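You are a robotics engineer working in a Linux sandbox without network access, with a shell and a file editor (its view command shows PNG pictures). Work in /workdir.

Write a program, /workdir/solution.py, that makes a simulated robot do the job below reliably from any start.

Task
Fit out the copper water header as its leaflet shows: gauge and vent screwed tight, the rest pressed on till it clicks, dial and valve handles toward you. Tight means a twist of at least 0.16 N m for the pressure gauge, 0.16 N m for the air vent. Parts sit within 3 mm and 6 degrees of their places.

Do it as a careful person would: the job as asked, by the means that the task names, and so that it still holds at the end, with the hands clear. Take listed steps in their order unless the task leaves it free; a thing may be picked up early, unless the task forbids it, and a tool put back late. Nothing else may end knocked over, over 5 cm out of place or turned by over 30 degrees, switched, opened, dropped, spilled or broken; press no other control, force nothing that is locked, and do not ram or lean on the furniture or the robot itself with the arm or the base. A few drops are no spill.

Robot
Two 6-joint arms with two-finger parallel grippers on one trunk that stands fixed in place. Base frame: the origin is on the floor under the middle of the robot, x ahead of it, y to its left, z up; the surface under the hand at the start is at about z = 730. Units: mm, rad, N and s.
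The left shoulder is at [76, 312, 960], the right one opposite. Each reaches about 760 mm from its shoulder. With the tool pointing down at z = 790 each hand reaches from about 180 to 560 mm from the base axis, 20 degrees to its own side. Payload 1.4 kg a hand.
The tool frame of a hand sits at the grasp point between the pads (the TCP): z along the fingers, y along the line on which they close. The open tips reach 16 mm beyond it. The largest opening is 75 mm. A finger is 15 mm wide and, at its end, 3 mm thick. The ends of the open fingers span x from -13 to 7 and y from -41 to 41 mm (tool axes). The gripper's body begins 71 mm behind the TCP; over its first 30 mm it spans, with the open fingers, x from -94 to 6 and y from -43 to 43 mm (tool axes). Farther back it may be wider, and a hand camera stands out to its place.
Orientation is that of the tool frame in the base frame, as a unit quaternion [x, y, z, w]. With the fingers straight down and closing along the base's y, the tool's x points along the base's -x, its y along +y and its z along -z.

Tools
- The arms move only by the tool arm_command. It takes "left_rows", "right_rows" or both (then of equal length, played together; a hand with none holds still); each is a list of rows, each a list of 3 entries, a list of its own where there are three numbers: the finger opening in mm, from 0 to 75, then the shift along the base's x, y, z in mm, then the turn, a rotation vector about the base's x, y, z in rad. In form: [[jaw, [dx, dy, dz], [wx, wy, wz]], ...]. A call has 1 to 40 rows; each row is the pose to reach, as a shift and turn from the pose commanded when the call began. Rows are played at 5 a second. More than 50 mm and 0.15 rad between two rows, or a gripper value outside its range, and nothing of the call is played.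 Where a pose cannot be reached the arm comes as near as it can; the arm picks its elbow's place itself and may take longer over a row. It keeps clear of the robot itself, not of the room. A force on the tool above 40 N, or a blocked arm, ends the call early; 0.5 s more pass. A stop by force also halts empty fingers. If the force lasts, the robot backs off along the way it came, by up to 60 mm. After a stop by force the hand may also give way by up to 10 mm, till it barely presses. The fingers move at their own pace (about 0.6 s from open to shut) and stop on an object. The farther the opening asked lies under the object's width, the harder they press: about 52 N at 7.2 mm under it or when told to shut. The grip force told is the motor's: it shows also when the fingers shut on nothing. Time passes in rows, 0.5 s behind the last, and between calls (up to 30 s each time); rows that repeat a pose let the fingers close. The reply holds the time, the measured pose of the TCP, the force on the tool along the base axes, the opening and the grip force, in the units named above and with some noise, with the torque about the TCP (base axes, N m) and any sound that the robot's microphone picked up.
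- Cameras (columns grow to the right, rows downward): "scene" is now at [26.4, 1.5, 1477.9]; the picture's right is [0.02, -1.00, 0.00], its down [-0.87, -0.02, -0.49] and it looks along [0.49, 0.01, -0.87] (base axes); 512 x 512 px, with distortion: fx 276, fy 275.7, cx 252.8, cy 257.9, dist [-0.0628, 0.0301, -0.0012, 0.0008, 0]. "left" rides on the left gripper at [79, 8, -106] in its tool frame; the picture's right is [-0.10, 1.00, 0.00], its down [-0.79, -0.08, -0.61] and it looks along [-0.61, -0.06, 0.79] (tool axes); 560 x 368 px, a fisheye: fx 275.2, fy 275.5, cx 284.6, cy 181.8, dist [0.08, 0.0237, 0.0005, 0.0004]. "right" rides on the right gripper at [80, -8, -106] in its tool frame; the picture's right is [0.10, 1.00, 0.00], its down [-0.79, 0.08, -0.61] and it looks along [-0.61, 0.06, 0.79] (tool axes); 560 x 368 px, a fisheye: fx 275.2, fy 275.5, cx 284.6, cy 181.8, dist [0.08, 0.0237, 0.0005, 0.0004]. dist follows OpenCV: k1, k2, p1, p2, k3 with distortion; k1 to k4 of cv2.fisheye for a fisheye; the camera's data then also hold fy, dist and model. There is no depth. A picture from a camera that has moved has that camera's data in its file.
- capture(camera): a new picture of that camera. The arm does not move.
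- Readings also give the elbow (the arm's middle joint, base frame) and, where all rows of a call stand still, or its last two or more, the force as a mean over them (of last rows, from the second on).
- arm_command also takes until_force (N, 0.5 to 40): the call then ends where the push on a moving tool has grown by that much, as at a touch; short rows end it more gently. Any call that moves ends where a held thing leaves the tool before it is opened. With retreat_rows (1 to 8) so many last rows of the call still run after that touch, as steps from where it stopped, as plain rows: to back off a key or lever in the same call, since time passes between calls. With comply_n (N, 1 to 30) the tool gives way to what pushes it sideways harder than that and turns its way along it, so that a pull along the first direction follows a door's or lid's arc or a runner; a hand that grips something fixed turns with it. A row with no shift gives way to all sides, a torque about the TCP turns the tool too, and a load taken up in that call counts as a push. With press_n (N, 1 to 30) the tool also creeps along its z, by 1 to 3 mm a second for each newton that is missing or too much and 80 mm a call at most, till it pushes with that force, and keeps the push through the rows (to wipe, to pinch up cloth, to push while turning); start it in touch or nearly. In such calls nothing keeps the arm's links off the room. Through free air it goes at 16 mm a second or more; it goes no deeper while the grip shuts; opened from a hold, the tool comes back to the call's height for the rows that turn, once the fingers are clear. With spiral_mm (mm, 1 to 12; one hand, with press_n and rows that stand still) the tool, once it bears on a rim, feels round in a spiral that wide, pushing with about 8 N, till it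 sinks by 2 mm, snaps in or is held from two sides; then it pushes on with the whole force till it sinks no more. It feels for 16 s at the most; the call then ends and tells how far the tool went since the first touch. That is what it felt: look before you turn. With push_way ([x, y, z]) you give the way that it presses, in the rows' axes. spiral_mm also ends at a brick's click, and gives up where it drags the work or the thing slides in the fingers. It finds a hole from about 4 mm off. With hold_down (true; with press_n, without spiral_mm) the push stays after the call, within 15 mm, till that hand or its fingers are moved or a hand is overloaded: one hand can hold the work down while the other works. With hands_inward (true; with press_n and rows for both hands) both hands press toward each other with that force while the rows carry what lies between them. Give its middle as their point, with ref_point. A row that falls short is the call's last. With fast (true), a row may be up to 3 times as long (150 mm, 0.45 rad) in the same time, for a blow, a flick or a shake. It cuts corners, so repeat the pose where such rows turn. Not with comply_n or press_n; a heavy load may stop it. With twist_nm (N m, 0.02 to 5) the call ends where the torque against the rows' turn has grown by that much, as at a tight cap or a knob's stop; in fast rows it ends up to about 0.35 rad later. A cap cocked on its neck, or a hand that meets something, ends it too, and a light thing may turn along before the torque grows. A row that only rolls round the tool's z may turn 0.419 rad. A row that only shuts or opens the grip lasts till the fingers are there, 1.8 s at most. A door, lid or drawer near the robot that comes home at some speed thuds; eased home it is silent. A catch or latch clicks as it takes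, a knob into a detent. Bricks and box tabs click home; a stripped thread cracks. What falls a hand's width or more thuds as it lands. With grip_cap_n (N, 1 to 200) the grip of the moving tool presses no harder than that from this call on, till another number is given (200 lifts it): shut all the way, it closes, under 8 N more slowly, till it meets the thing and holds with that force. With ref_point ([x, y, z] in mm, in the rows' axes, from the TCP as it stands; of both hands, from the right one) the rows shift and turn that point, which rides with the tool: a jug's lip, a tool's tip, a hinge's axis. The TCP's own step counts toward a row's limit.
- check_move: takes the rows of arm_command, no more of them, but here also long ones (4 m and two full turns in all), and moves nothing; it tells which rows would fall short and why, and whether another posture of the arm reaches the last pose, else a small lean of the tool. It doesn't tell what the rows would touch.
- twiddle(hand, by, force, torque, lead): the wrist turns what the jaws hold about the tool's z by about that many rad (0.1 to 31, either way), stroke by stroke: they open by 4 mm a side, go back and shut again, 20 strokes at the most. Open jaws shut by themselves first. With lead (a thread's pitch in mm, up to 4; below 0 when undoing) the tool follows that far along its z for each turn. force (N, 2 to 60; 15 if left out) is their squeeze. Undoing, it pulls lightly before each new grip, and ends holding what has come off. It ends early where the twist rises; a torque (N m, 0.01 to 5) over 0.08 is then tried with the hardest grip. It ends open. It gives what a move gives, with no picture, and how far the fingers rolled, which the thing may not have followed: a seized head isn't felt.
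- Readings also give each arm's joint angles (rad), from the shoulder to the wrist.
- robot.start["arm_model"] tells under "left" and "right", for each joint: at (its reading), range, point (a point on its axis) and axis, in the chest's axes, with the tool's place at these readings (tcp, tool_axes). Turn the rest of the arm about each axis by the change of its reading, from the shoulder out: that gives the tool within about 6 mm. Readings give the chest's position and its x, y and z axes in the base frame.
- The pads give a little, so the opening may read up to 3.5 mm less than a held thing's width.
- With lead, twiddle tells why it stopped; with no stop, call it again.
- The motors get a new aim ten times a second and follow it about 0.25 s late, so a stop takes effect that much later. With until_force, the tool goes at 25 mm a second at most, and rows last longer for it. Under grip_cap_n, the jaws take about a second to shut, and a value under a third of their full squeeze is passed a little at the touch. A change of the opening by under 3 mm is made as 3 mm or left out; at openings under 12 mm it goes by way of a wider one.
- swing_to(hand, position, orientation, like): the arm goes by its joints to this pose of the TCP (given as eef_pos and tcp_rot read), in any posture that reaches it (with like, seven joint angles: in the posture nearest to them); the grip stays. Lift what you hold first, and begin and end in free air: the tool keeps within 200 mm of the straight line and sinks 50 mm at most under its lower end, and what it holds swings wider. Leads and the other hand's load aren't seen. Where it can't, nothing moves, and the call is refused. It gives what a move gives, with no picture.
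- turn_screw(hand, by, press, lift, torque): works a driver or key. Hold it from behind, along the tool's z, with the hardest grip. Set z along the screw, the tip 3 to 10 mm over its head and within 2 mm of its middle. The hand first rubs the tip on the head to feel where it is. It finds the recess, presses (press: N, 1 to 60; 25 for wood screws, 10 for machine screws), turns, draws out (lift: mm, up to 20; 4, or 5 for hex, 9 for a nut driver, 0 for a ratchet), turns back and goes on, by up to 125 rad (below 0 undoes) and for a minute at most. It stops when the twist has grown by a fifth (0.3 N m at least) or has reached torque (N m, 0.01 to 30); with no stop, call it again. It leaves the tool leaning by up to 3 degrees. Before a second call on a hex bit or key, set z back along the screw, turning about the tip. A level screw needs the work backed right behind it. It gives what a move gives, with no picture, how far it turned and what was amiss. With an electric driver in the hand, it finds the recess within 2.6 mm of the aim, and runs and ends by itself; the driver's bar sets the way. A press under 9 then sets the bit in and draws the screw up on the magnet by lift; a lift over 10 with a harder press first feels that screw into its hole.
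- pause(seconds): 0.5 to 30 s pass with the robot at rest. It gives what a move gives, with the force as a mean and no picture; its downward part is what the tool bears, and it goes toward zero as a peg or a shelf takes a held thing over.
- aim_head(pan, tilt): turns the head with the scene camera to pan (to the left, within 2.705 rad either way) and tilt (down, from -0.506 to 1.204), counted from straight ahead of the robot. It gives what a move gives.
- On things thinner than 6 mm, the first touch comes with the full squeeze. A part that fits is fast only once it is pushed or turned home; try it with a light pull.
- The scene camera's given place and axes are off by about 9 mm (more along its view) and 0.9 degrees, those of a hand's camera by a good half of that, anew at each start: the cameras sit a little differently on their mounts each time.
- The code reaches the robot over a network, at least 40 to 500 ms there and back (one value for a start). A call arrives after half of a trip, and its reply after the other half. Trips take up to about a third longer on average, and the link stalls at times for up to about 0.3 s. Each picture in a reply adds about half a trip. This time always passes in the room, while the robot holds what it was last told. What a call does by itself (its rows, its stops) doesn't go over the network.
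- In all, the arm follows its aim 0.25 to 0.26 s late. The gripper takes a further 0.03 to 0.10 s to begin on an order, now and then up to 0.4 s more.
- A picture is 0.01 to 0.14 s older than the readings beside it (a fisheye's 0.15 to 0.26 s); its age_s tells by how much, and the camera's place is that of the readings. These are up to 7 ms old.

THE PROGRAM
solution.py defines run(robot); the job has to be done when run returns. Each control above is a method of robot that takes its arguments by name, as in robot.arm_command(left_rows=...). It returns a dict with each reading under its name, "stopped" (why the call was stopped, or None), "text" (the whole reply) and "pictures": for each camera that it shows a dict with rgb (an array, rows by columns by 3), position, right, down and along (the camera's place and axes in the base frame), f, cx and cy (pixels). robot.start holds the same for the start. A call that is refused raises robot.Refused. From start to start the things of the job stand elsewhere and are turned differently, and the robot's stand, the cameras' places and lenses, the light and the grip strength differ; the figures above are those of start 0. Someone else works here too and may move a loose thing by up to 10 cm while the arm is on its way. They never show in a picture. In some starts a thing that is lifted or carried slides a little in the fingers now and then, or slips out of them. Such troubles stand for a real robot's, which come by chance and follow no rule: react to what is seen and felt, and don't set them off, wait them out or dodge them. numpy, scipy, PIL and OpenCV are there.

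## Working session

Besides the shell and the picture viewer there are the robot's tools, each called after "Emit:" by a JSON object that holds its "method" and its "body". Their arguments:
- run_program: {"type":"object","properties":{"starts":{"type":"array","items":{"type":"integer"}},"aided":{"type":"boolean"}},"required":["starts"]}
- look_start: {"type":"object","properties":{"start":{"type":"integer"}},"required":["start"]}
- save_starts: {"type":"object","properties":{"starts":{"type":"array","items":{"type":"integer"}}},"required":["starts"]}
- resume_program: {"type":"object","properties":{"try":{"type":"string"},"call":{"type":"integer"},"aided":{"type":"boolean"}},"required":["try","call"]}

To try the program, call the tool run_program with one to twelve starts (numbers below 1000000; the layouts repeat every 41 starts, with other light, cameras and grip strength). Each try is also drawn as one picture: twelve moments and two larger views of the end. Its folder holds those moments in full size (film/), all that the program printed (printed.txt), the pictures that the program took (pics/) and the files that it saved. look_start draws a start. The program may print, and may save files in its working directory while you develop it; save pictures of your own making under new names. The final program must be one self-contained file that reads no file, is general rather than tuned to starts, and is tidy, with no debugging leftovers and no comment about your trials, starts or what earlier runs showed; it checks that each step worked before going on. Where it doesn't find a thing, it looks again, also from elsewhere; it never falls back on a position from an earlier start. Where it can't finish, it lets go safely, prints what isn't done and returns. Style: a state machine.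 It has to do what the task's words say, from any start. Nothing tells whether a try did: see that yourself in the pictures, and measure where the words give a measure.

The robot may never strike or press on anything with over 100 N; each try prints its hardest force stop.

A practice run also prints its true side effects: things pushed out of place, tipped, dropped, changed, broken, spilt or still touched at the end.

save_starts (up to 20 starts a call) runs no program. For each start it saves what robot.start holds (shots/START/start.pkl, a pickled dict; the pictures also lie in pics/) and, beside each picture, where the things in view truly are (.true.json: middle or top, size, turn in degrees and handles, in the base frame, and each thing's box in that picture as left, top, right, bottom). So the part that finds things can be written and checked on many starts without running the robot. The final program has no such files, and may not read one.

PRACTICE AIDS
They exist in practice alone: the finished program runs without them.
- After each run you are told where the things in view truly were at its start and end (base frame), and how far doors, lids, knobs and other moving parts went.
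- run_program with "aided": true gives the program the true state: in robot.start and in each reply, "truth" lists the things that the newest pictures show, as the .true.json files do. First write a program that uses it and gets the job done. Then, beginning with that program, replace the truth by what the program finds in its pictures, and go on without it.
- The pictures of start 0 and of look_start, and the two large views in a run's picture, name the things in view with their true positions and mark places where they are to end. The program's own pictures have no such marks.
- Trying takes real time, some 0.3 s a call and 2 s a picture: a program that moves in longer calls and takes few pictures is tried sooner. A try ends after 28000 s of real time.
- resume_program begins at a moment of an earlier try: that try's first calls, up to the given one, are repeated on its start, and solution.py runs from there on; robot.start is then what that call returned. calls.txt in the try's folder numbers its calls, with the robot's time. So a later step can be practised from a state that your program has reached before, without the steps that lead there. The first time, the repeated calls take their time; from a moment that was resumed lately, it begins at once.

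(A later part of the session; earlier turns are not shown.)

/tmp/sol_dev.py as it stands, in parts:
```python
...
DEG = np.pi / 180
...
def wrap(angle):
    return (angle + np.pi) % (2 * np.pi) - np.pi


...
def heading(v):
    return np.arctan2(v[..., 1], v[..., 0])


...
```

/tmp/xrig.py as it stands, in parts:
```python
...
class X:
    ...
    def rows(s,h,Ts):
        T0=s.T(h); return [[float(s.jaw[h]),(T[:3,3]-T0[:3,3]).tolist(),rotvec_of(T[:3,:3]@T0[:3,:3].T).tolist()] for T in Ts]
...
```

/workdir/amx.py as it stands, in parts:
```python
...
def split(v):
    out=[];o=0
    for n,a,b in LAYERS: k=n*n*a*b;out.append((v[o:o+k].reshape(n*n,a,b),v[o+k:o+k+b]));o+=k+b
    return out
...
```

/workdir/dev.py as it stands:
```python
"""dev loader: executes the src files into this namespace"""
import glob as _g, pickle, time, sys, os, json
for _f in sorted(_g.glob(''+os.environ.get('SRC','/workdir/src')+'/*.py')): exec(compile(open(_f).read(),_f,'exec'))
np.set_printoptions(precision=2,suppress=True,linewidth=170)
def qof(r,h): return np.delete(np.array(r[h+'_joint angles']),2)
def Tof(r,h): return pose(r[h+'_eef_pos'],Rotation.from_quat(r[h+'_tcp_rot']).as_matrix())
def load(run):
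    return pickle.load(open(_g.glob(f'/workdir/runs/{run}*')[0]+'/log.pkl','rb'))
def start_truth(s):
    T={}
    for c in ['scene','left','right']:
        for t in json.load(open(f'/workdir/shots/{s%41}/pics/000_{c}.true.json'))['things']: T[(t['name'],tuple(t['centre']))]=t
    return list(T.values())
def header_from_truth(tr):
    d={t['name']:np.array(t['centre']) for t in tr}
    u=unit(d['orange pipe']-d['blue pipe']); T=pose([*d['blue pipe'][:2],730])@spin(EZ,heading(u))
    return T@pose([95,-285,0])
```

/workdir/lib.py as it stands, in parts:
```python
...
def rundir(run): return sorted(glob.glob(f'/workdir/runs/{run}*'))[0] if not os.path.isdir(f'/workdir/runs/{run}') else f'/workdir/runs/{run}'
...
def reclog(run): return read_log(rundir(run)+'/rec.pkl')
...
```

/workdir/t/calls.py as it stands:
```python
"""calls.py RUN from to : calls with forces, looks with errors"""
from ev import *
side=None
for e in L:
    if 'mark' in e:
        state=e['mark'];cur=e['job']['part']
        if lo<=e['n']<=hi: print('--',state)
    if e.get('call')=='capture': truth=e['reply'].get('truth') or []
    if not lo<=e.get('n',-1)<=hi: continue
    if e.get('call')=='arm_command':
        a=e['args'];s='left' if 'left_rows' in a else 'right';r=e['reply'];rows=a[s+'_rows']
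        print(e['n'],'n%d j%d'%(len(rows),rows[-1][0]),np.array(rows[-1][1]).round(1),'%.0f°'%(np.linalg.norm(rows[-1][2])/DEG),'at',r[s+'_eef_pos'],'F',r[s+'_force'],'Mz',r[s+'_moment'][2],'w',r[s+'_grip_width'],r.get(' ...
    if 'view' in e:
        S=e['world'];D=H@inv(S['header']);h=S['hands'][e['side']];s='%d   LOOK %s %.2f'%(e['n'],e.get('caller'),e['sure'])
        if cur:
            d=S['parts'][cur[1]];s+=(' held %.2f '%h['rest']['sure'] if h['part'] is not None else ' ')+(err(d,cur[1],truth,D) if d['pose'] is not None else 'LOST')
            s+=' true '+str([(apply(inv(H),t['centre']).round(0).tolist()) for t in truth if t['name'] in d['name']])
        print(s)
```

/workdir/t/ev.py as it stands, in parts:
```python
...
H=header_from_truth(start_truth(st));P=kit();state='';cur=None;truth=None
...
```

```bash
cd /workdir; cat src/h_grasps.py
```

```text
# --------------------------------------------------------------------------
# Grasps, and the hand-overs by way of the bench that bring a part to its place.
# --------------------------------------------------------------------------

PLAY = 13.0  # mm by which the fingers open wider than the part
# Where the usual way to close in on a part fails: with less play, or askew, so that the fingers swing the part round.
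SHIFTS = [(7, 0)] + [(play, side * skew * DEG) for play, skew in ((17, 11), (24, 23), (38, 38)) for side in (1, -1)]


def circle(count):
    return np.arange(count) * 2 * np.pi / count


def lying(height, roll=0.0):
    """A part on its side, with its axis along x at this height."""
    return pose([0, 0, height]) @ spin(EY, np.pi / 2) @ spin(EZ, roll)


class Kind:
    """A kind of part: its shape, how it rests, and the tool's poses in its frame that hold it.

    A hold is (frame, azimuths, width, pad): the pad's point (x, z) goes to the frame's origin, and the
    fingers close across the frame's z.  Plain holds serve for all; makeshifts only fetch a part.
    The entry is how far above its place the part first meets what takes it.  Lookalikes leave its bulk where it is."""

    def __init__(self, name, shape, length, entry, rests, holds, makeshifts):
        self.name, self.shape, self.entry = name, shape, entry
        self.threaded, self.round = name in ("vent", "gauge"), name in ("vent", "cap", "pipe")
        self.twins = spin(EZ, circle(32 if self.round else 1))
        self.middle, self.reversal = np.array([0, 0, length / 2]), pose([0, 0, length]) @ spin(EX, np.pi)
        self.rests = np.array([pose(-apply(T, self.middle) * [1, 1, 0]) @ T for T in [np.eye(4)] + rests])
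        bulk = pose([0, 0, 51], frame_along(EX, EZ)) if name == "gauge" else pose(self.middle)
        spins, flips = grid(circle(1 if self.round else 18), circle(2))
        self.lookalikes = bulk @ spin(EZ, spins) @ spin(EX, flips) @ inv(bulk)
        points, found = shape.surface(1.5)[0].astype(np.float32), []
        for plain, group in ((True, holds), (False, makeshifts)):
            for frame, azimuths, width, (x, z) in group:
                for G in frame @ tool_axes(*grid(azimuths, circle(48 if plain else 96))) @ pose([-x, 0, -z]):
                    contact = self._contact(apply(inv(G).astype(np.float32), points), width)
                    if contact > (10 if plain else 6):
                        found.append((G, width, plain, 4 / contact + (0 if plain else 1 + max(z - 9, 0) / 2)))
        self.grasps, self.widths, self.plain, self.flaws = map(np.array, zip(*found))

    @staticmethod
    def _contact(points, width):
        """The length along which the pads bear on the part, or 0 if anything else is in their way."""
        x, y, z = points[:, 0], np.abs(points[:, 1]), points[:, 2]
        inset = np.minimum(np.minimum(FINGER_TIP - z, FINGER_FRONT - x), x - np.interp(z, FINGER_Z, FINGER_BACK))
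        bearing = points[(inset > 0) & (y > width / 2 - 1.5) & (z > -12)]
        if len(bearing) < 6 or z.min() < -54 or (y[inset > -2] > width / 2 + 0.5).any():
            return 0.0
        return np.hypot(np.ptp(bearing[:, 0]), np.ptp(bearing[:, 2]))

    def load(self, grasp):
        """Balls in the tool's frame that cover the part."""
        points = apply(inv(grasp), self.shape.surface(8)[0])
        return np.column_stack([points, np.full(len(points), 0.5)])

    def awkwardness(self, grasps):
        """What it costs to set the part on with these grasps: the hand is to be steep and to see its foot and handle."""
        lean = angle_between(grasps[:, :3, 2], -EZ)
        sight = angle_between(apply(grasps, CAMERA) - self.middle, EZ)
        costs = lean ** 2 / 2 + 6 * (lean > 49 * DEG) + 2.5 * np.maximum(45 * DEG - sight, 0)
        costs += (self.name == "valve") * 0.3 * heading(apply(grasps, CAMERA)) ** 2
        return np.where((sight > 24 * DEG) & (lean < 80 * DEG), costs, np.inf)

    def turned(self, rest, count):
        """A rest in so many headings, or in one if they are all alike."""
        return spin(EZ, circle(1 if self.round and abs(rest[2, 2]) > 0.9 else count)) @ rest


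@lru_cache(None)
def kind_of(name):
    def at(height, axis=EZ):
        return pose([0, 0, height], frame_along(axis, EZ if axis is EX else EX))

    def inverted(length):
        return pose([0, 0, length]) @ spin(EY, np.pi)

    def by_ends(length):
        return pose([0, 0, length / 2]) @ spin(EX, np.pi / 2)

    deep, tip, shallow, edge = (-2.0, -2.0), (1.7, 8.5), (1.7, 10.5), (1.7, 12.0)
    one = [0.0]
    if name == "valve":
        return Kind(name, valve_shape(RED), 64, 21, [lying(13, 67.5 * DEG), lying(13, -67.5 * DEG), inverted(64)],
                    [(at(5), circle(16), 26, tip), (at(58.5), circle(16), 26, tip), (at(55), circle(16), 26, deep)],
                    [(at(z), circle(32), 26, pad) for z in (4, 60) for pad in (shallow, edge)]
                    + [(by_ends(64), one, 64, pad) for pad in (tip, (1.7, 14.0), (1.7, 18.0))])
    if name == "cap":
        return Kind(name, cap_shape(), 30, 21, [lying(13), inverted(30)], [(at(z), one, 26, tip) for z in (15, 19)],
                    [(at(z), one, 26, pad) for z in (15, 24) for pad in (tip, edge)]
                    + [(by_ends(30), one, 30, pad) for pad in (tip, edge)])
    if name == "pipe":
        return Kind(name, pipe_shape(RED), 90, 22, [lying(7.7)],
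                    [(at(z), one, 15.5, pad) for z in (60, 76) for pad in (shallow, deep)],
                    [(at(z), one, 15.5, edge) for z in (15, 45, 75)])
    if name == "vent":
        return Kind(name, vent_shape(), 72, 10, [lying(16)], [(at(46), one, 31.8, pad) for pad in ((1.7, 6.0), deep)],
                    [(at(z), one, 31.8, pad) for z in (33, 54) for pad in (tip, shallow)]
                    + [(at(z), one, 20.5, pad) for z in (10, 14) for pad in (tip, shallow)])
    case, faces = pose([0, 0, 51], frame_along(EX, EZ)), [np.pi / 2, -np.pi / 2]
    return Kind(name, gauge_shape(), 75, 10, [lying(11), lying(11, np.pi)],
                [(at(51), [0, np.pi], 47.8, pad) for pad in (shallow, (0.0, 5.0))] + [(at(57), faces, 22, (0.0, 2.0))],
                [(case, circle(32), 47.8, pad) for pad in (shallow, (1.7, 15.0), (1.7, 19.0))]
                + [(at(51), faces, 22, (1.7, z)) for z in (10, 25)]
                + [(at(z), circle(16), 20.5, pad) for z in (11, 16) for pad in (tip, shallow)])


def jaw_for(width, play=PLAY):
    """The opening with which the fingers pass over a part."""
    return min(width + play, OPEN)


def skewed(tools, skew, part_pose):
    """Tool poses turned about their fingertips, such that a lying part will swing or a standing one tip."""
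    axes = unit(np.cross(tools[..., :3, 1], EZ)) if abs(part_pose[2, 2]) > 0.9 else EZ
    tips = pose(apply(tools, [1.7, 0, 8.5]))
    return tips @ pose(R=turn(skew * axes)) @ inv(tips) @ tools


def tool_costs(arm, room, T, jaw, lift=30, slack=0.0):
    """What it costs to stand at the tool poses T and to rise from them by lift; inf where it can't be done."""
    costs = np.full(len(T), np.inf)
    lowest = apply(T, [[85, 0, -116], [-78, 0, -80]])[..., 2].min(-1)
    k = np.flatnonzero((T[:, 2, 2] < 0.2 + slack / 20) & (np.abs(T[:, 2, 1]) < 0.6) & (lowest > BENCH_Z + 23 - slack))
    (q, ok), (high, ok_high) = arm.solve(T[k]), arm.solve(raised(T[k], lift))
    ok = np.minimum(ok, ok_high) + slack / 100
    good = (ok > 0.025) & (np.abs(q - high).max(-1) < 1)
    k, q, high, ok = k[good], q[good], high[good], ok[good]
    for some in np.array_split(np.arange(len(k)), len(k) // 1500 + 1) if len(k) else ():
        gap = room.clearance(arm, q[some], jaw) + slack
        near = (gap > 0.5) & (T[k[some], 0, 3] < 400)
        gap[near] = np.minimum(gap[near], 10 * (body_gap(arm.side, high[some[near]], jaw) + slack))
        costs[k[some]] = np.where(gap > 0.5, 4 / (np.abs(gap) + 0.5) + 0.05 / ok[some], np.inf)
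    return costs + 4 * np.abs(T[:, 2, 1])


def hold_costs(arm, room, kind, poses, grasps, jaws, lift=30, slack=0.0, skew=0.0):
    """For the part at each pose and each grasp: the cost, and the tool's pose (a round part offers many)."""
    T = (poses[:, None] @ kind.twins)[:, :, None] @ grasps
    T, costs = skewed(T, skew, poses[0]) if skew else T, np.full(T.shape[:3], np.inf)
    for jaw in set(jaws):
        k = jaws == jaw
        costs[:, :, k] = tool_costs(arm, room, T[:, :, k].reshape(-1, 4, 4), jaw, lift, slack).reshape(-1, T.shape[1], k.sum())
    best = costs.argmin(1)
    return costs.min(1), np.take_along_axis(T, best[:, None, :, None, None], 1)[:, 0]


def kind_costs(arm, room, kind, poses, chosen, lift=30, play=PLAY, skew=0.0):
    """hold_costs for some of the kind's own grasps, with their flaws."""
    jaws = np.array([jaw_for(width, play) for width in kind.widths[chosen]])
    costs, tools = hold_costs(arm, room, kind, poses, kind.grasps[chosen], jaws, lift, 0, skew)
    return costs + kind.flaws[chosen] + 2 * (play != PLAY) + 8 * abs(skew), tools


class Route:
    """The carries that bring a part to its place, by way of rests on the bench where need be.

    With no place to go to yet (an errand), the part has to be put down on a steady rest."""

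    def __init__(self, arms, room, kind, place, spots, errand=False):
        self.arms, self.room, self.kind, self.place, self.spots, self.errand = arms, room, kind, place, spots, errand
        rests = np.vstack([kind.turned(rest, 16) for rest in kind.rests if rest[2, 2] > -0.9])
        self.rests = (pose(spots)[:, None] @ rests).reshape(-1, 4, 4)
        upright = self.rests[:, 2, 2] > 0.9
        self.tolls = 1.5 + 1.0 * (kind.round & ~upright)
        self.shaky = upright & (kind.name not in ("valve", "cap"))
        self.table = {side: np.full((len(self.rests), len(kind.grasps)), np.nan, np.float32) for side in arms}
        awkward = np.where(kind.plain, kind.awkwardness(kind.grasps), np.inf)
        usable, self.finals, self.levels, self.tried = np.isfinite(awkward), {}, [], []
        for side, arm in arms.items():
            self.finals[side] = awkward.copy()
            self.finals[side][usable] += kind_costs(arm, room, kind, place[None], usable, kind.entry + 24)[0][0]

    def _costs(self, side, rows, columns):
        """The table of each rest's cost for each grasp, worked out as far as it is asked for."""
        rows, columns, table = np.flatnonzero(rows), np.flatnonzero(columns), self.table[side]
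        unknown = np.isnan(table[np.ix_(rows, columns)])
        rows, columns = rows[unknown.any(1)], columns[unknown.any(0)]
        count = min(len(rows), len(rows) * len(columns) * len(self.kind.twins) // 40000 + 1)
        for some in np.array_split(rows, count) if len(rows) else ():
            table[np.ix_(some, columns)] = kind_costs(self.arms[side], self.room, self.kind, self.rests[some], columns)[0]
        return np.nan_to_num(table, nan=np.inf, posinf=np.inf)

    def _remaining(self, depth):
        """For each rest, the cost of going on from it with at most so many more put-downs."""
        while len(self.levels) <= depth:
            ahead = dict(self.finals)
            for side in self.arms if self.levels else ():
                onward = self._costs(side, np.isfinite(self.levels[-1]), self.kind.plain) + self.levels[-1][:, None]
                ahead[side] = np.minimum(ahead[side], onward.min(0))
            self.levels.append(self.tolls + np.min(
                [(self._costs(s, self.tolls > 0, np.isfinite(ahead[s])) + ahead[s]).min(1) for s in self.arms], 0))
        return np.where(self.errand & self.shaky, np.inf, self.levels[depth])

    def first(self, picks):
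        """Given each arm's cost of each grasp: the best route's cost, and the arm and grasp that begin it."""
        totals = {side: picks[side] + (np.inf if self.errand else self.finals[side]) for side in self.arms}
        for depth in range(3 if len(self.rests) else 0):
            if min(t.min() for t in totals.values()) < (5, 9, np.inf)[depth]:
                break
            left = self._remaining(depth)
            for side in self.arms:
                onward = self._costs(side, np.isfinite(left), np.isfinite(picks[side])) + left[:, None]
                totals[side] = np.minimum(totals[side], picks[side] + onward.min(0))
        side = min(totals, key=lambda s: totals[s].min())
        return totals[side].min(), side, totals[side].argmin()

    def goal(self, side, grasp, jaw, may_set_on):
        """Where the part, as it is held now, goes next: its pose there, and whether that is its place."""
        def costs_at(poses, lift=30):
            costs, tools = hold_costs(self.arms[side], self.room, self.kind, poses, grasp[None], np.array([jaw]), lift, 2)
            return costs[:, 0], tools[:, 0] @ inv(grasp)

        def balked(poses):
            """What it costs to come back to where the part couldn't be put down."""
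            return sum(25 * (np.linalg.norm(apply(poses, self.kind.middle) - point, axis=1) < 45) for point in self.tried)

        options = []
        if may_set_on and not self.errand:
            costs, poses = costs_at(self.place[None], self.kind.entry + 24)
            options.append((costs[0] + self.kind.awkwardness(grasp[None])[0], poses[0], True))
        if len(self.rests) and (self.levels or not options or not np.isfinite(options[0][0])):
            costs, poses = costs_at(self.rests)
            costs = costs + balked(poses) + np.minimum(self._remaining(max(len(self.levels) - 1, 0)), 30 + 9 * self.shaky)
            options.append((costs.min(), poses[costs.argmin()], False))
            # If it fits no rest, it is laid down as flat as the hand can bring it.
            T = tool_axes(*grid(circle(12), np.arange(-30, 91, 15) * DEG)) @ inv(grasp)
            T = pose(-apply(T, self.kind.middle) * [1, 1, 0]) @ T
            T = pose(np.outer(-apply(T, self.kind.shape.surface(4)[0])[..., 2].min(1), EZ)) @ T
            T = (pose(self.spots)[:, None] @ T).reshape(-1, 4, 4)
            height = apply(T, self.kind.middle)[:, 2] - BENCH_Z
            costs = tool_costs(self.arms[side], self.room, T @ grasp, jaw) + balked(T) + height + 40
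            options.append((costs.min(), T[costs.argmin()], False))
        cost, goal, final = min(options, key=lambda option: option[0], default=(np.inf, None, False))
        return (goal, final) if np.isfinite(cost) else (None, False)


def turning_tool(centre, azimuth, lean):
    """The tool with which a threaded part is turned, its pads at centre."""
    return pose(centre) @ tool_axes(azimuth, lean) @ pose([0, 0, -2])


def stroke_range(arm, room, centre, jaw):
    """The cost, the tool's lean and its first and last azimuth for the best clockwise strokes round an upright axis."""
    azimuths, best = heading(centre - shoulder(arm.side)) + np.arange(120, -121, -4) * DEG, (np.inf, 0, 0, 0)
    for lean in np.arange(0, 57, 7) * DEG:
        q, ok = arm.solve(turning_tool(centre, azimuths, lean))
        ok = np.minimum(ok, arm.solve(turning_tool(centre + 8 * EZ, azimuths, lean))[1])
        good = np.concatenate([[0], (ok > 0.06) & (room.clearance(arm, q, jaw) > 4), [0]])
        for first, end in np.flatnonzero(np.diff(good)).reshape(-1, 2):
            span = azimuths[first] - azimuths[end - 1]
            if span > 91 * DEG:
                wanted = (184 if span > 183 * DEG else 92) * DEG
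                middle = (azimuths[first] + azimuths[end - 1]) / 2
                best = min(best, (np.pi / wanted + 3 * lean - 0.3 * span, lean, middle + wanted / 2, middle - wanted / 2))
    return best


def pushing_tools(point):
    """Tool poses in which the lowest corner of the shut fingertips is at a point."""
    T = tool_axes(*grid(circle(36), np.arange(12, 56, 6) * DEG))
    return pose(point) @ T @ pose([1.5 - FINGER_FRONT, 0, -FINGER_TIP])
```

```bash
cd /workdir; ./py t/calls.py 060_start155 62 90; cat > t/gt.py <<'EOF'
"""gt.py RUN... : per go, the first stroke in detail"""
from lib import *
for run in sys.argv[1:]:
    try: L=reclog(run)
    except Exception as ex: continue
    st=int(rundir(run).split('start')[1]);H=header_from_truth(start_truth(st));calls=[]
    for e in L:
        if 'mark' in e:
            state=e['mark'];cur=e['job']['part']
            if state=='SCREW': calls=[]
        if e.get('call')=='capture': truth=e['reply'].get('truth') or []
        if e.get('call')=='arm_command':
            a=e['args'];s='left' if 'left_rows' in a else 'right';r=e['reply'];rows=a[s+'_rows']
            calls.append((rows,r,s))
        if 'view' in e and cur and cur[1] in (0,) and e.get('caller')=='let_go' and state in('SCREW',):
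            t=[t for t in truth if 'gauge' in t['name']]
            if not t: continue
            tw=round(wrap(heading(H[:3,0])-np.pi/2-t[0]['yaw']*DEG)/DEG,1)
            i=[k for k,c in enumerate(calls) if c[0][-1][0]==0 and np.linalg.norm(c[0][-1][2])>.5][0];rows,r,s=calls[i];r0=calls[i-1][1]
            print(run,'%4d'%e['n'],'LATE' if tw>8 else '    ',s[0],'rows',len(rows),'step %.2f'%(np.linalg.norm(rows[0][2])/DEG),'total %.1f'%(np.linalg.norm(rows[-1][2])/DEG),'dt %.2f'%(r['time_s']-r0['time_s']),'t0 %.2f'%r0['time_s'],'F0',r0[s+'_force'],'grip',r[s+'_grasp_force'],'q',np.round(r0[s+'_joint angles'],2))
EOF
./py t/gt.py $(ls runs | grep -E "^0(4[5-9]|5[0-47-9]|6)") | sort -k3,3 | cut -c1-190
```

```text
62 n2 j0 [-0.  -0.  -2.7] 0° at [510.6, 219.8, 858.7] F [-2.0, 0.7, -1.4] Mz 0.03 w 21.4  
63 n2 j0 [-0.1 -0.1 -2.7] 0° at [511.2, 219.3, 856.7] F [-2.6, 0.6, -0.9] Mz -0.03 w 21.4  
64 n2 j0 [-0.7  0.3 -2.7] 0° at [510.3, 219.5, 852.3] F [3.2, -1.0, -0.8] Mz -0.01 w 21.4  
65 n2 j0 [-0.1  0.2 -2.7] 0° at [510.6, 219.2, 849.7] F [-5.5, 1.9, -3.0] Mz 0.0 w 21.4  
66 n2 j0 [-0.4  0.4 -2.7] 0° at [510.8, 219.7, 849.2] F [3.6, -0.7, 4.3] Mz 0.01 w 21.4  
67 n25 j0 [-0.  0.  0.] 0° at [510.9, 219.2, 849.6] F [6.9, -1.0, 2.1] Mz 0.01 w 21.4  
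68   LOOK start_thread 0.89 held 0.97 [ 0.24  0.62 -1.29] tilt 1.8/0.0 yaw -0.8 foot 61 true [[0.0, 190.0, 98.0]]
69 n2 j0 [ 1.9 -0.9  3.5] 1° at [511.1, 218.8, 850.0] F [-2.5, 1.6, -1.3] Mz 0.0 w 21.4  
70 n2 j35 [-0.  0.  0.] 0° at [511.1, 219.0, 850.8] F [0.3, 0.4, -1.0] Mz 0.03 w 35.4  
71 n5 j35 [-0.2 -5.8 44.6] 0° at [512.4, 212.7, 895.3] F [-0.5, 0.7, 0.1] Mz -0.02 w 35.4  
72   LOOK let_go 0.88 [ 0.   -0.18 -0.57] tilt 1.4/0.0 yaw -0.4 foot 61 true [[0.0, 190.0, 98.0]]
-- CHOOSE
-- SEEK
73 n16 j75 [-27.1  90.8  49.3] 88° at [483.2, 304.2, 945.4] F [2.8, -0.4, 0.4] Mz 0.01 w 75.0  
74   LOOK look_at 0.94 LOST true [[5.0, 285.0, 51.0]]
75 n17 j75 [ 30.3 -21.6 -67.4] 97° at [514.6, 281.6, 878.7] F [-2.0, 0.3, -1.3] Mz 0.03 w 75.0  
76   LOOK look_at 0.98 LOST true [[5.0, 285.0, 51.0]]
-- CHOOSE
-- SCREW
77 n18 j70 [ -6.2 -62.9  17.6] 93° at [508.9, 218.9, 896.6] F [-5.1, 0.7, -1.3] Mz 0.0 w 70.0  
78   LOOK follow 0.97 [ 0.12 -0.08 -1.34] tilt 0.7/0.0 yaw -0.2 foot 61 true [[0.0, 190.0, 98.0]]
79 n4 j70 [  0.3   0.6 -30.2] 1° at [507.0, 218.9, 864.5] F [4.6, -0.6, 0.4] Mz 0.01 w 70.0  
80   LOOK follow 0.97 [ 0.09 -0.   -0.99] tilt 0.6/0.0 yaw -0.0 foot 61 true [[0.0, 190.0, 98.0]]
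81 n3 j70 [  2.2  -0.  -13.1] 1° at [509.1, 218.2, 851.0] F [4.9, -0.7, -0.7] Mz -0.02 w 70.0  
82 n2 j0 [0. 0. 0.] 0° at [509.2, 218.7, 852.2] F [-2.7, 0.0, -0.5] Mz 0.03 w 46.9  
83 n2 j0 [ 0.1 -0.7 -4.8] 1° at [509.4, 218.6, 850.2] F [2.1, 0.3, 4.8] Mz 0.01 w 46.9  
84 n17 j0 [-1.   0.5  2. ] 104° at [509.5, 219.4, 851.8] F [5.2, -1.4, 6.5] Mz 0.04 w 46.9  
85 n2 j0 [1.1 0.8 3.2] 1° at [509.8, 220.8, 852.0] F [-4.0, 1.4, -0.6] Mz -0.02 w 46.9  
86 n2 j70 [-0.  0.  0.] 0° at [509.8, 220.8, 852.1] F [0.2, -0.9, -0.1] Mz 0.01 w 70.0  
87 n22 j70 [ 0.1 -0.7 -1.6] 147° at [511.2, 218.6, 850.6] F [-4.7, -0.3, -1.3] Mz -0.01 w 70.0  
88 n6 j70 [0.1 0.6 0.2] 33° at [510.7, 220.2, 850.2] F [3.1, 0.3, 0.0] Mz -0.01 w 70.0  
89 n2 j70 [-1.  -0.8  0.2] 1° at [510.2, 220.1, 850.3] F [2.7, -0.4, 0.1] Mz -0.02 w 70.0  
90   LOOK follow 0.96 [ 0.34  0.22 -1.28] tilt 0.5/0.0 yaw -0.0 foot 60 true [[0.0, 190.0, 98.0]]
045_start125  282      l rows 20 step 6.87 total 130.6 dt 4.80 t0 482.40 F0 [4.6, -3.3, 11.2] grip 54.1 q [0.59 0.59 0.   1.57 0.94 1.55 0.62]
045_start126  274      l rows 19 step 6.50 total 117.6 dt 4.40 t0 401.50 F0 [5.2, -4.5, 7.9] grip 54.1 q [0.38 0.87 0.   1.09 1.16 1.56 0.39]
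045_start137  377      l rows 18 step 6.68 total 113.5 dt 4.40 t0 660.50 F0 [5.2, -1.8, 10.1] grip 59.9 q [0.3  0.62 0.   1.54 0.97 1.52 0.33]
045_start138  694      l rows 18 step 6.66 total 112.5 dt 4.20 t0 1104.50 F0 [-6.1, 1.2, 2.0] grip 49.8 q [0.36 0.93 0.   0.96 1.06 1.58 0.33]
045_start146 1174      l rows 18 step 6.85 total 116.7 dt 4.20 t0 2264.10 F0 [-3.2, 0.4, 11.3] grip 52.0 q [0.37 0.41 0.   1.85 0.83 1.56 0.4 ]
045_start148  200      l rows 17 step 6.85 total 109.7 dt 4.20 t0 242.20 F0 [3.6, -0.4, 7.3] grip 57.7 q [0.32 0.65 0.   1.5  1.01 1.56 0.27]
045_start149  241      l rows 18 step 6.62 total 112.5 dt 4.40 t0 349.60 F0 [-5.7, -1.2, 2.0] grip 56.8 q [0.35 1.04 0.   0.78 1.23 1.61 0.36]
045_start155  887      l rows 16 step 6.84 total 103.1 dt 4.20 t0 1717.30 F0 [8.3, -2.6, 7.0] grip 58.3 q [0.17 1.   0.   0.86 1.26 1.6  0.17]
045_start161  255      l rows 19 step 6.53 total 118.2 dt 4.40 t0 369.70 F0 [7.2, -5.2, 2.0] grip 54.3 q [0.48 1.08 0.   0.67 1.22 1.66 0.42]
048_start251  198      l rows 16 step 6.84 total 102.7 dt 3.80 t0 237.50 F0 [-3.6, 1.5, 5.4] grip 49.7 q [0.19 0.79 0.   1.24 1.12 1.6  0.15]
048_start253  217      l rows 17 step 6.59 total 105.3 dt 4.00 t0 257.20 F0 [6.0, -1.3, 6.8] grip 60.1 q [0.16 0.84 0.   1.17 1.19 1.54 0.2 ]
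048_start254  182      l rows 19 step 6.71 total 120.8 dt 4.30 t0 184.00 F0 [-4.0, 0.8, 4.8] grip 53.4 q [0.46 1.05 0.   0.76 1.34 1.55 0.46]
048_start255  208      l rows 18 step 6.66 total 113.0 dt 4.40 t0 285.80 F0 [6.5, -2.7, 5.5] grip 57.5 q [0.36 0.94 0.   0.95 1.08 1.59 0.35]
048_start257  188      l rows 18 step 6.66 total 113.3 dt 4.10 t0 192.80 F0 [-2.9, -2.3, 10.1] grip 59.9 q [0.36 0.46 0.   1.78 0.89 1.55 0.34]
048_start258  194      l rows 17 step 6.73 total 107.5 dt 4.00 t0 202.30 F0 [4.1, -3.0, 6.0] grip 58.8 q [0.3  0.81 0.   1.2  1.11 1.58 0.24]
048_start259  182      l rows 19 step 6.52 total 117.0 dt 4.60 t0 196.40 F0 [4.5, -0.2, 8.1] grip 50.6 q [0.4  0.75 0.   1.32 1.13 1.52 0.42]
048_start262  405      l rows 17 step 6.48 total 103.8 dt 3.90 t0 574.90 F0 [-4.0, 0.5, 3.2] grip 50.3 q [0.21 0.6  0.   1.58 0.98 1.59 0.17]
048_start263  439      l rows 18 step 6.72 total 114.1 dt 4.20 t0 638.60 F0 [6.9, -2.6, 7.4] grip 55.2 q [0.36 0.98 0.   0.89 1.13 1.58 0.37]
048_start265  200      l rows 18 step 6.57 total 112.8 dt 4.20 t0 231.00 F0 [-2.9, 0.9, 6.1] grip 59.1 q [0.38 0.96 0.   0.94 1.1  1.71 0.37]
048_start268  178      l rows 17 step 6.59 total 105.6 dt 4.00 t0 182.20 F0 [5.7, -2.4, 7.2] grip 52.2 q [0.28 0.94 0.   0.95 1.14 1.62 0.22]
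048_start270  254      l rows 12 step 6.60 total 73.0 dt 3.20 t0 250.50 F0 [3.8, -3.0, 6.2] grip 50.7 q [0.47 1.04 0.   0.78 1.14 1.7  0.44]
049_start247  501      l rows 12 step 6.41 total 71.0 dt 3.10 t0 723.20 F0 [4.3, -2.4, 6.9] grip 58.6 q [0.46 0.95 0.   0.98 0.78 1.8  0.47]
049_start256  690      l rows 18 step 6.78 total 115.2 dt 4.40 t0 1260.40 F0 [7.3, -3.4, 9.4] grip 49.8 q [0.38 0.96 0.   0.96 1.26 1.56 0.38]
049_start273  234      l rows 18 step 6.85 total 116.6 dt 4.50 t0 344.10 F0 [6.8, -2.2, 8.1] grip 50.0 q [0.37 0.86 0.   1.1  1.13 1.51 0.37]
049_start274  202      l rows 17 step 6.55 total 105.2 dt 4.30 t0 232.70 F0 [6.9, -0.6, 7.2] grip 55.4 q [0.16 0.97 0.   0.91 1.21 1.55 0.18]
049_start276  704      l rows 18 step 6.87 total 116.8 dt 4.10 t0 1012.40 F0 [-0.8, 0.5, 5.8] grip 49.5 q [0.42 0.75 0.   1.32 1.12 1.57 0.4 ]
049_start279  238      l rows 18 step 6.67 total 113.8 dt 4.50 t0 358.70 F0 [4.9, -2.5, 9.5] grip 52.7 q [0.38 0.91 0.   1.02 1.03 1.67 0.32]
049_start280  190      l rows 21 step 6.53 total 130.8 dt 5.10 t0 226.70 F0 [-4.4, 3.4, 2.3] grip 50.0 q [0.61 0.95 0.   0.92 1.1  1.66 0.66]
049_start281  435      l rows 16 step 6.74 total 101.0 dt 4.10 t0 724.50 F0 [-4.2, -1.9, 3.7] grip 58.9 q [0.19 0.75 0.   1.31 1.06 1.58 0.17]
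049_start282  192      l rows 18 step 6.68 total 113.6 dt 4.30 t0 213.60 F0 [-5.3, 0.3, 4.1] grip 50.9 q [0.4  0.91 0.   1.02 1.2  1.6  0.3 ]
049_start283  187      l rows 19 step 6.51 total 117.2 dt 4.40 t0 208.30 F0 [6.3, -3.0, 10.7] grip 51.8 q [0.44 0.68 0.   1.42 1.01 1.57 0.41]
049_start285  207      l rows 17 step 6.62 total 105.8 dt 4.10 t0 223.60 F0 [-4.8, 0.9, 3.6] grip 60.3 q [0.17 0.77 0.   1.28 1.08 1.54 0.2 ]
050_start256  426      l rows 18 step 6.77 total 115.2 dt 4.30 t0 716.80 F0 [-1.0, -1.2, 12.5] grip 51.0 q [0.38 0.95 0.   0.98 1.25 1.57 0.39]
051_start281  423      l rows 16 step 6.76 total 101.3 dt 4.10 t0 715.80 F0 [-0.8, -0.2, 13.1] grip 59.1 q [0.18 0.76 0.   1.29 1.07 1.57 0.16]
052_start155  425      l rows 17 step 6.56 total 104.9 dt 4.30 t0 734.10 F0 [6.0, -1.1, 12.5] grip 58.2 q [0.17 1.   0.   0.87 1.25 1.59 0.2 ]
053_start256  207      l rows 18 step 6.82 total 116.0 dt 4.40 t0 283.10 F0 [-1.5, 1.1, 7.2] grip 50.9 q [0.37 0.92 0.   1.02 1.22 1.56 0.4 ]
054_start281  427      l rows 16 step 6.68 total 100.0 dt 4.10 t0 737.40 F0 [-3.6, 1.8, 4.4] grip 59.0 q [0.19 0.76 0.   1.3  1.07 1.58 0.16]
057_start281  195      l rows 16 step 6.82 total 102.0 dt 4.10 t0 236.40 F0 [-4.7, 1.6, 3.2] grip 59.0 q [0.18 0.75 0.   1.31 1.06 1.56 0.17]
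059_start263  185      l rows 18 step 6.73 total 114.6 dt 4.20 t0 187.70 F0 [6.1, -2.7, 6.3] grip 55.4 q [0.36 0.97 0.   0.89 1.13 1.6  0.38]
049_start267  159      r rows 22 step 6.56 total 138.2 dt 5.10 t0 169.00 F0 [4.4, -0.4, 8.2] grip 59.2 q [ 0.05  0.52  0.    1.7   0.93  1.56 -0.77]
045_start138  213 LATE l rows 18 step 6.74 total 114.4 dt 4.30 t0 213.50 F0 [4.8, -1.7, 6.1] grip 50.2 q [0.36 0.9  0.   1.   1.03 1.58 0.37]
045_start138  448 LATE l rows 18 step 6.67 total 112.6 dt 4.20 t0 651.60 F0 [-5.5, 2.5, 3.8] grip 49.6 q [0.36 0.92 0.   0.97 1.06 1.58 0.34]
045_start146  954 LATE l rows 18 step 6.84 total 116.7 dt 4.30 t0 1820.90 F0 [-3.0, 0.8, 9.4] grip 52.2 q [0.36 0.4  0.   1.86 0.82 1.56 0.4 ]
045_start155  197 LATE l rows 17 step 6.56 total 105.2 dt 4.30 t0 228.10 F0 [-1.2, -0.8, 3.1] grip 57.6 q [0.17 0.98 0.   0.89 1.23 1.6  0.2 ]
045_start155  430 LATE l rows 17 step 6.51 total 104.2 dt 4.30 t0 734.50 F0 [-1.8, 0.4, 3.3] grip 57.9 q [0.17 1.   0.   0.85 1.26 1.59 0.19]
045_start155  658 LATE l rows 17 step 6.44 total 103.4 dt 4.30 t0 1224.00 F0 [6.0, -0.7, 5.7] grip 58.8 q [0.17 1.   0.   0.85 1.26 1.59 0.17]
048_start262  189 LATE l rows 16 step 6.79 total 102.1 dt 3.80 t0 178.90 F0 [-3.0, -0.1, 6.1] grip 50.1 q [0.21 0.59 0.   1.59 0.97 1.59 0.18]
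048_start263  196 LATE l rows 18 step 6.77 total 114.9 dt 4.10 t0 185.80 F0 [-3.7, 1.3, 3.5] grip 54.8 q [0.36 0.97 0.   0.9  1.12 1.6  0.39]
049_start256  209 LATE l rows 18 step 6.79 total 115.5 dt 4.40 t0 268.90 F0 [-3.5, 0.2, 5.6] grip 50.2 q [0.37 0.94 0.   0.99 1.24 1.56 0.39]
049_start256  470 LATE l rows 18 step 6.77 total 114.9 dt 4.40 t0 803.20 F0 [-3.7, 1.2, 4.4] grip 50.9 q [0.37 0.95 0.   0.96 1.26 1.55 0.38]
049_start281  200 LATE l rows 16 step 6.77 total 101.3 dt 4.10 t0 226.30 F0 [-2.9, 0.9, 3.9] grip 58.7 q [0.18 0.75 0.   1.31 1.05 1.57 0.17]
050_start256  209 LATE l rows 18 step 6.79 total 115.5 dt 4.40 t0 274.40 F0 [4.7, -1.4, 14.1] grip 50.0 q [0.37 0.93 0.   1.   1.23 1.56 0.39]
051_start281  202 LATE l rows 16 step 6.75 total 101.3 dt 4.10 t0 234.10 F0 [0.7, -0.2, 15.3] grip 59.4 q [0.18 0.75 0.   1.31 1.05 1.57 0.17]
052_start155  199 LATE l rows 17 step 6.57 total 105.2 dt 4.30 t0 236.50 F0 [1.4, 0.1, 11.1] grip 57.8 q [0.17 0.99 0.   0.88 1.24 1.59 0.2 ]
054_start281  201 LATE l rows 16 step 6.80 total 101.8 dt 4.10 t0 239.70 F0 [-2.8, 1.4, 7.2] grip 58.6 q [0.18 0.74 0.   1.31 1.05 1.57 0.17]
058_start155  197 LATE l rows 17 step 6.51 total 103.9 dt 4.30 t0 235.20 F0 [5.3, -1.5, 7.4] grip 57.4 q [0.17 0.98 0.   0.9  1.23 1.58 0.19]
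060_start155  193 LATE l rows 17 step 6.50 total 103.9 dt 4.30 t0 222.70 F0 [2.1, 0.3, 4.8] grip 57.9 q [0.17 0.98 0.   0.9  1.23 1.59 0.19]
```

```bash
cd /workdir && tail -5 tr4.txt && ps aux | grep train2 | head -3 && ls -la m*.pkl && wc -l src/*.py && ls runs | tail -5
```

```text
36586 0.65 0.1365 
40541 0.70 0.1385 
44212 0.75 0.1267 
47449 0.80 0.1155 
49647 0.85 0.1047 
-rw-r--r-- 1 agent agent 1538515 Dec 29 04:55 m1.pkl
-rw-r--r-- 1 agent agent 1538515 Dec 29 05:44 m2.pkl
-rw-r--r-- 1 agent agent 1538515 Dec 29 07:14 m3.pkl
-rw-r--r-- 1 agent agent 1538515 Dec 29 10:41 m4.pkl
   115 src/a_geom.py
   200 src/b_shapes.py
    66 src/c_things.py
    47 src/d_camera.py
    56 src/e_classifier.py
   204 src/f_fitting.py
   278 src/g_kinematics.py
   264 src/h_grasps.py
   218 src/i_hands.py
   465 src/j_workplace.py
   566 src/k_job.py
  1322 src/z_weights.py
  3801 total
056_start256
057_start281
058_start155
059_start263
060_start155
```

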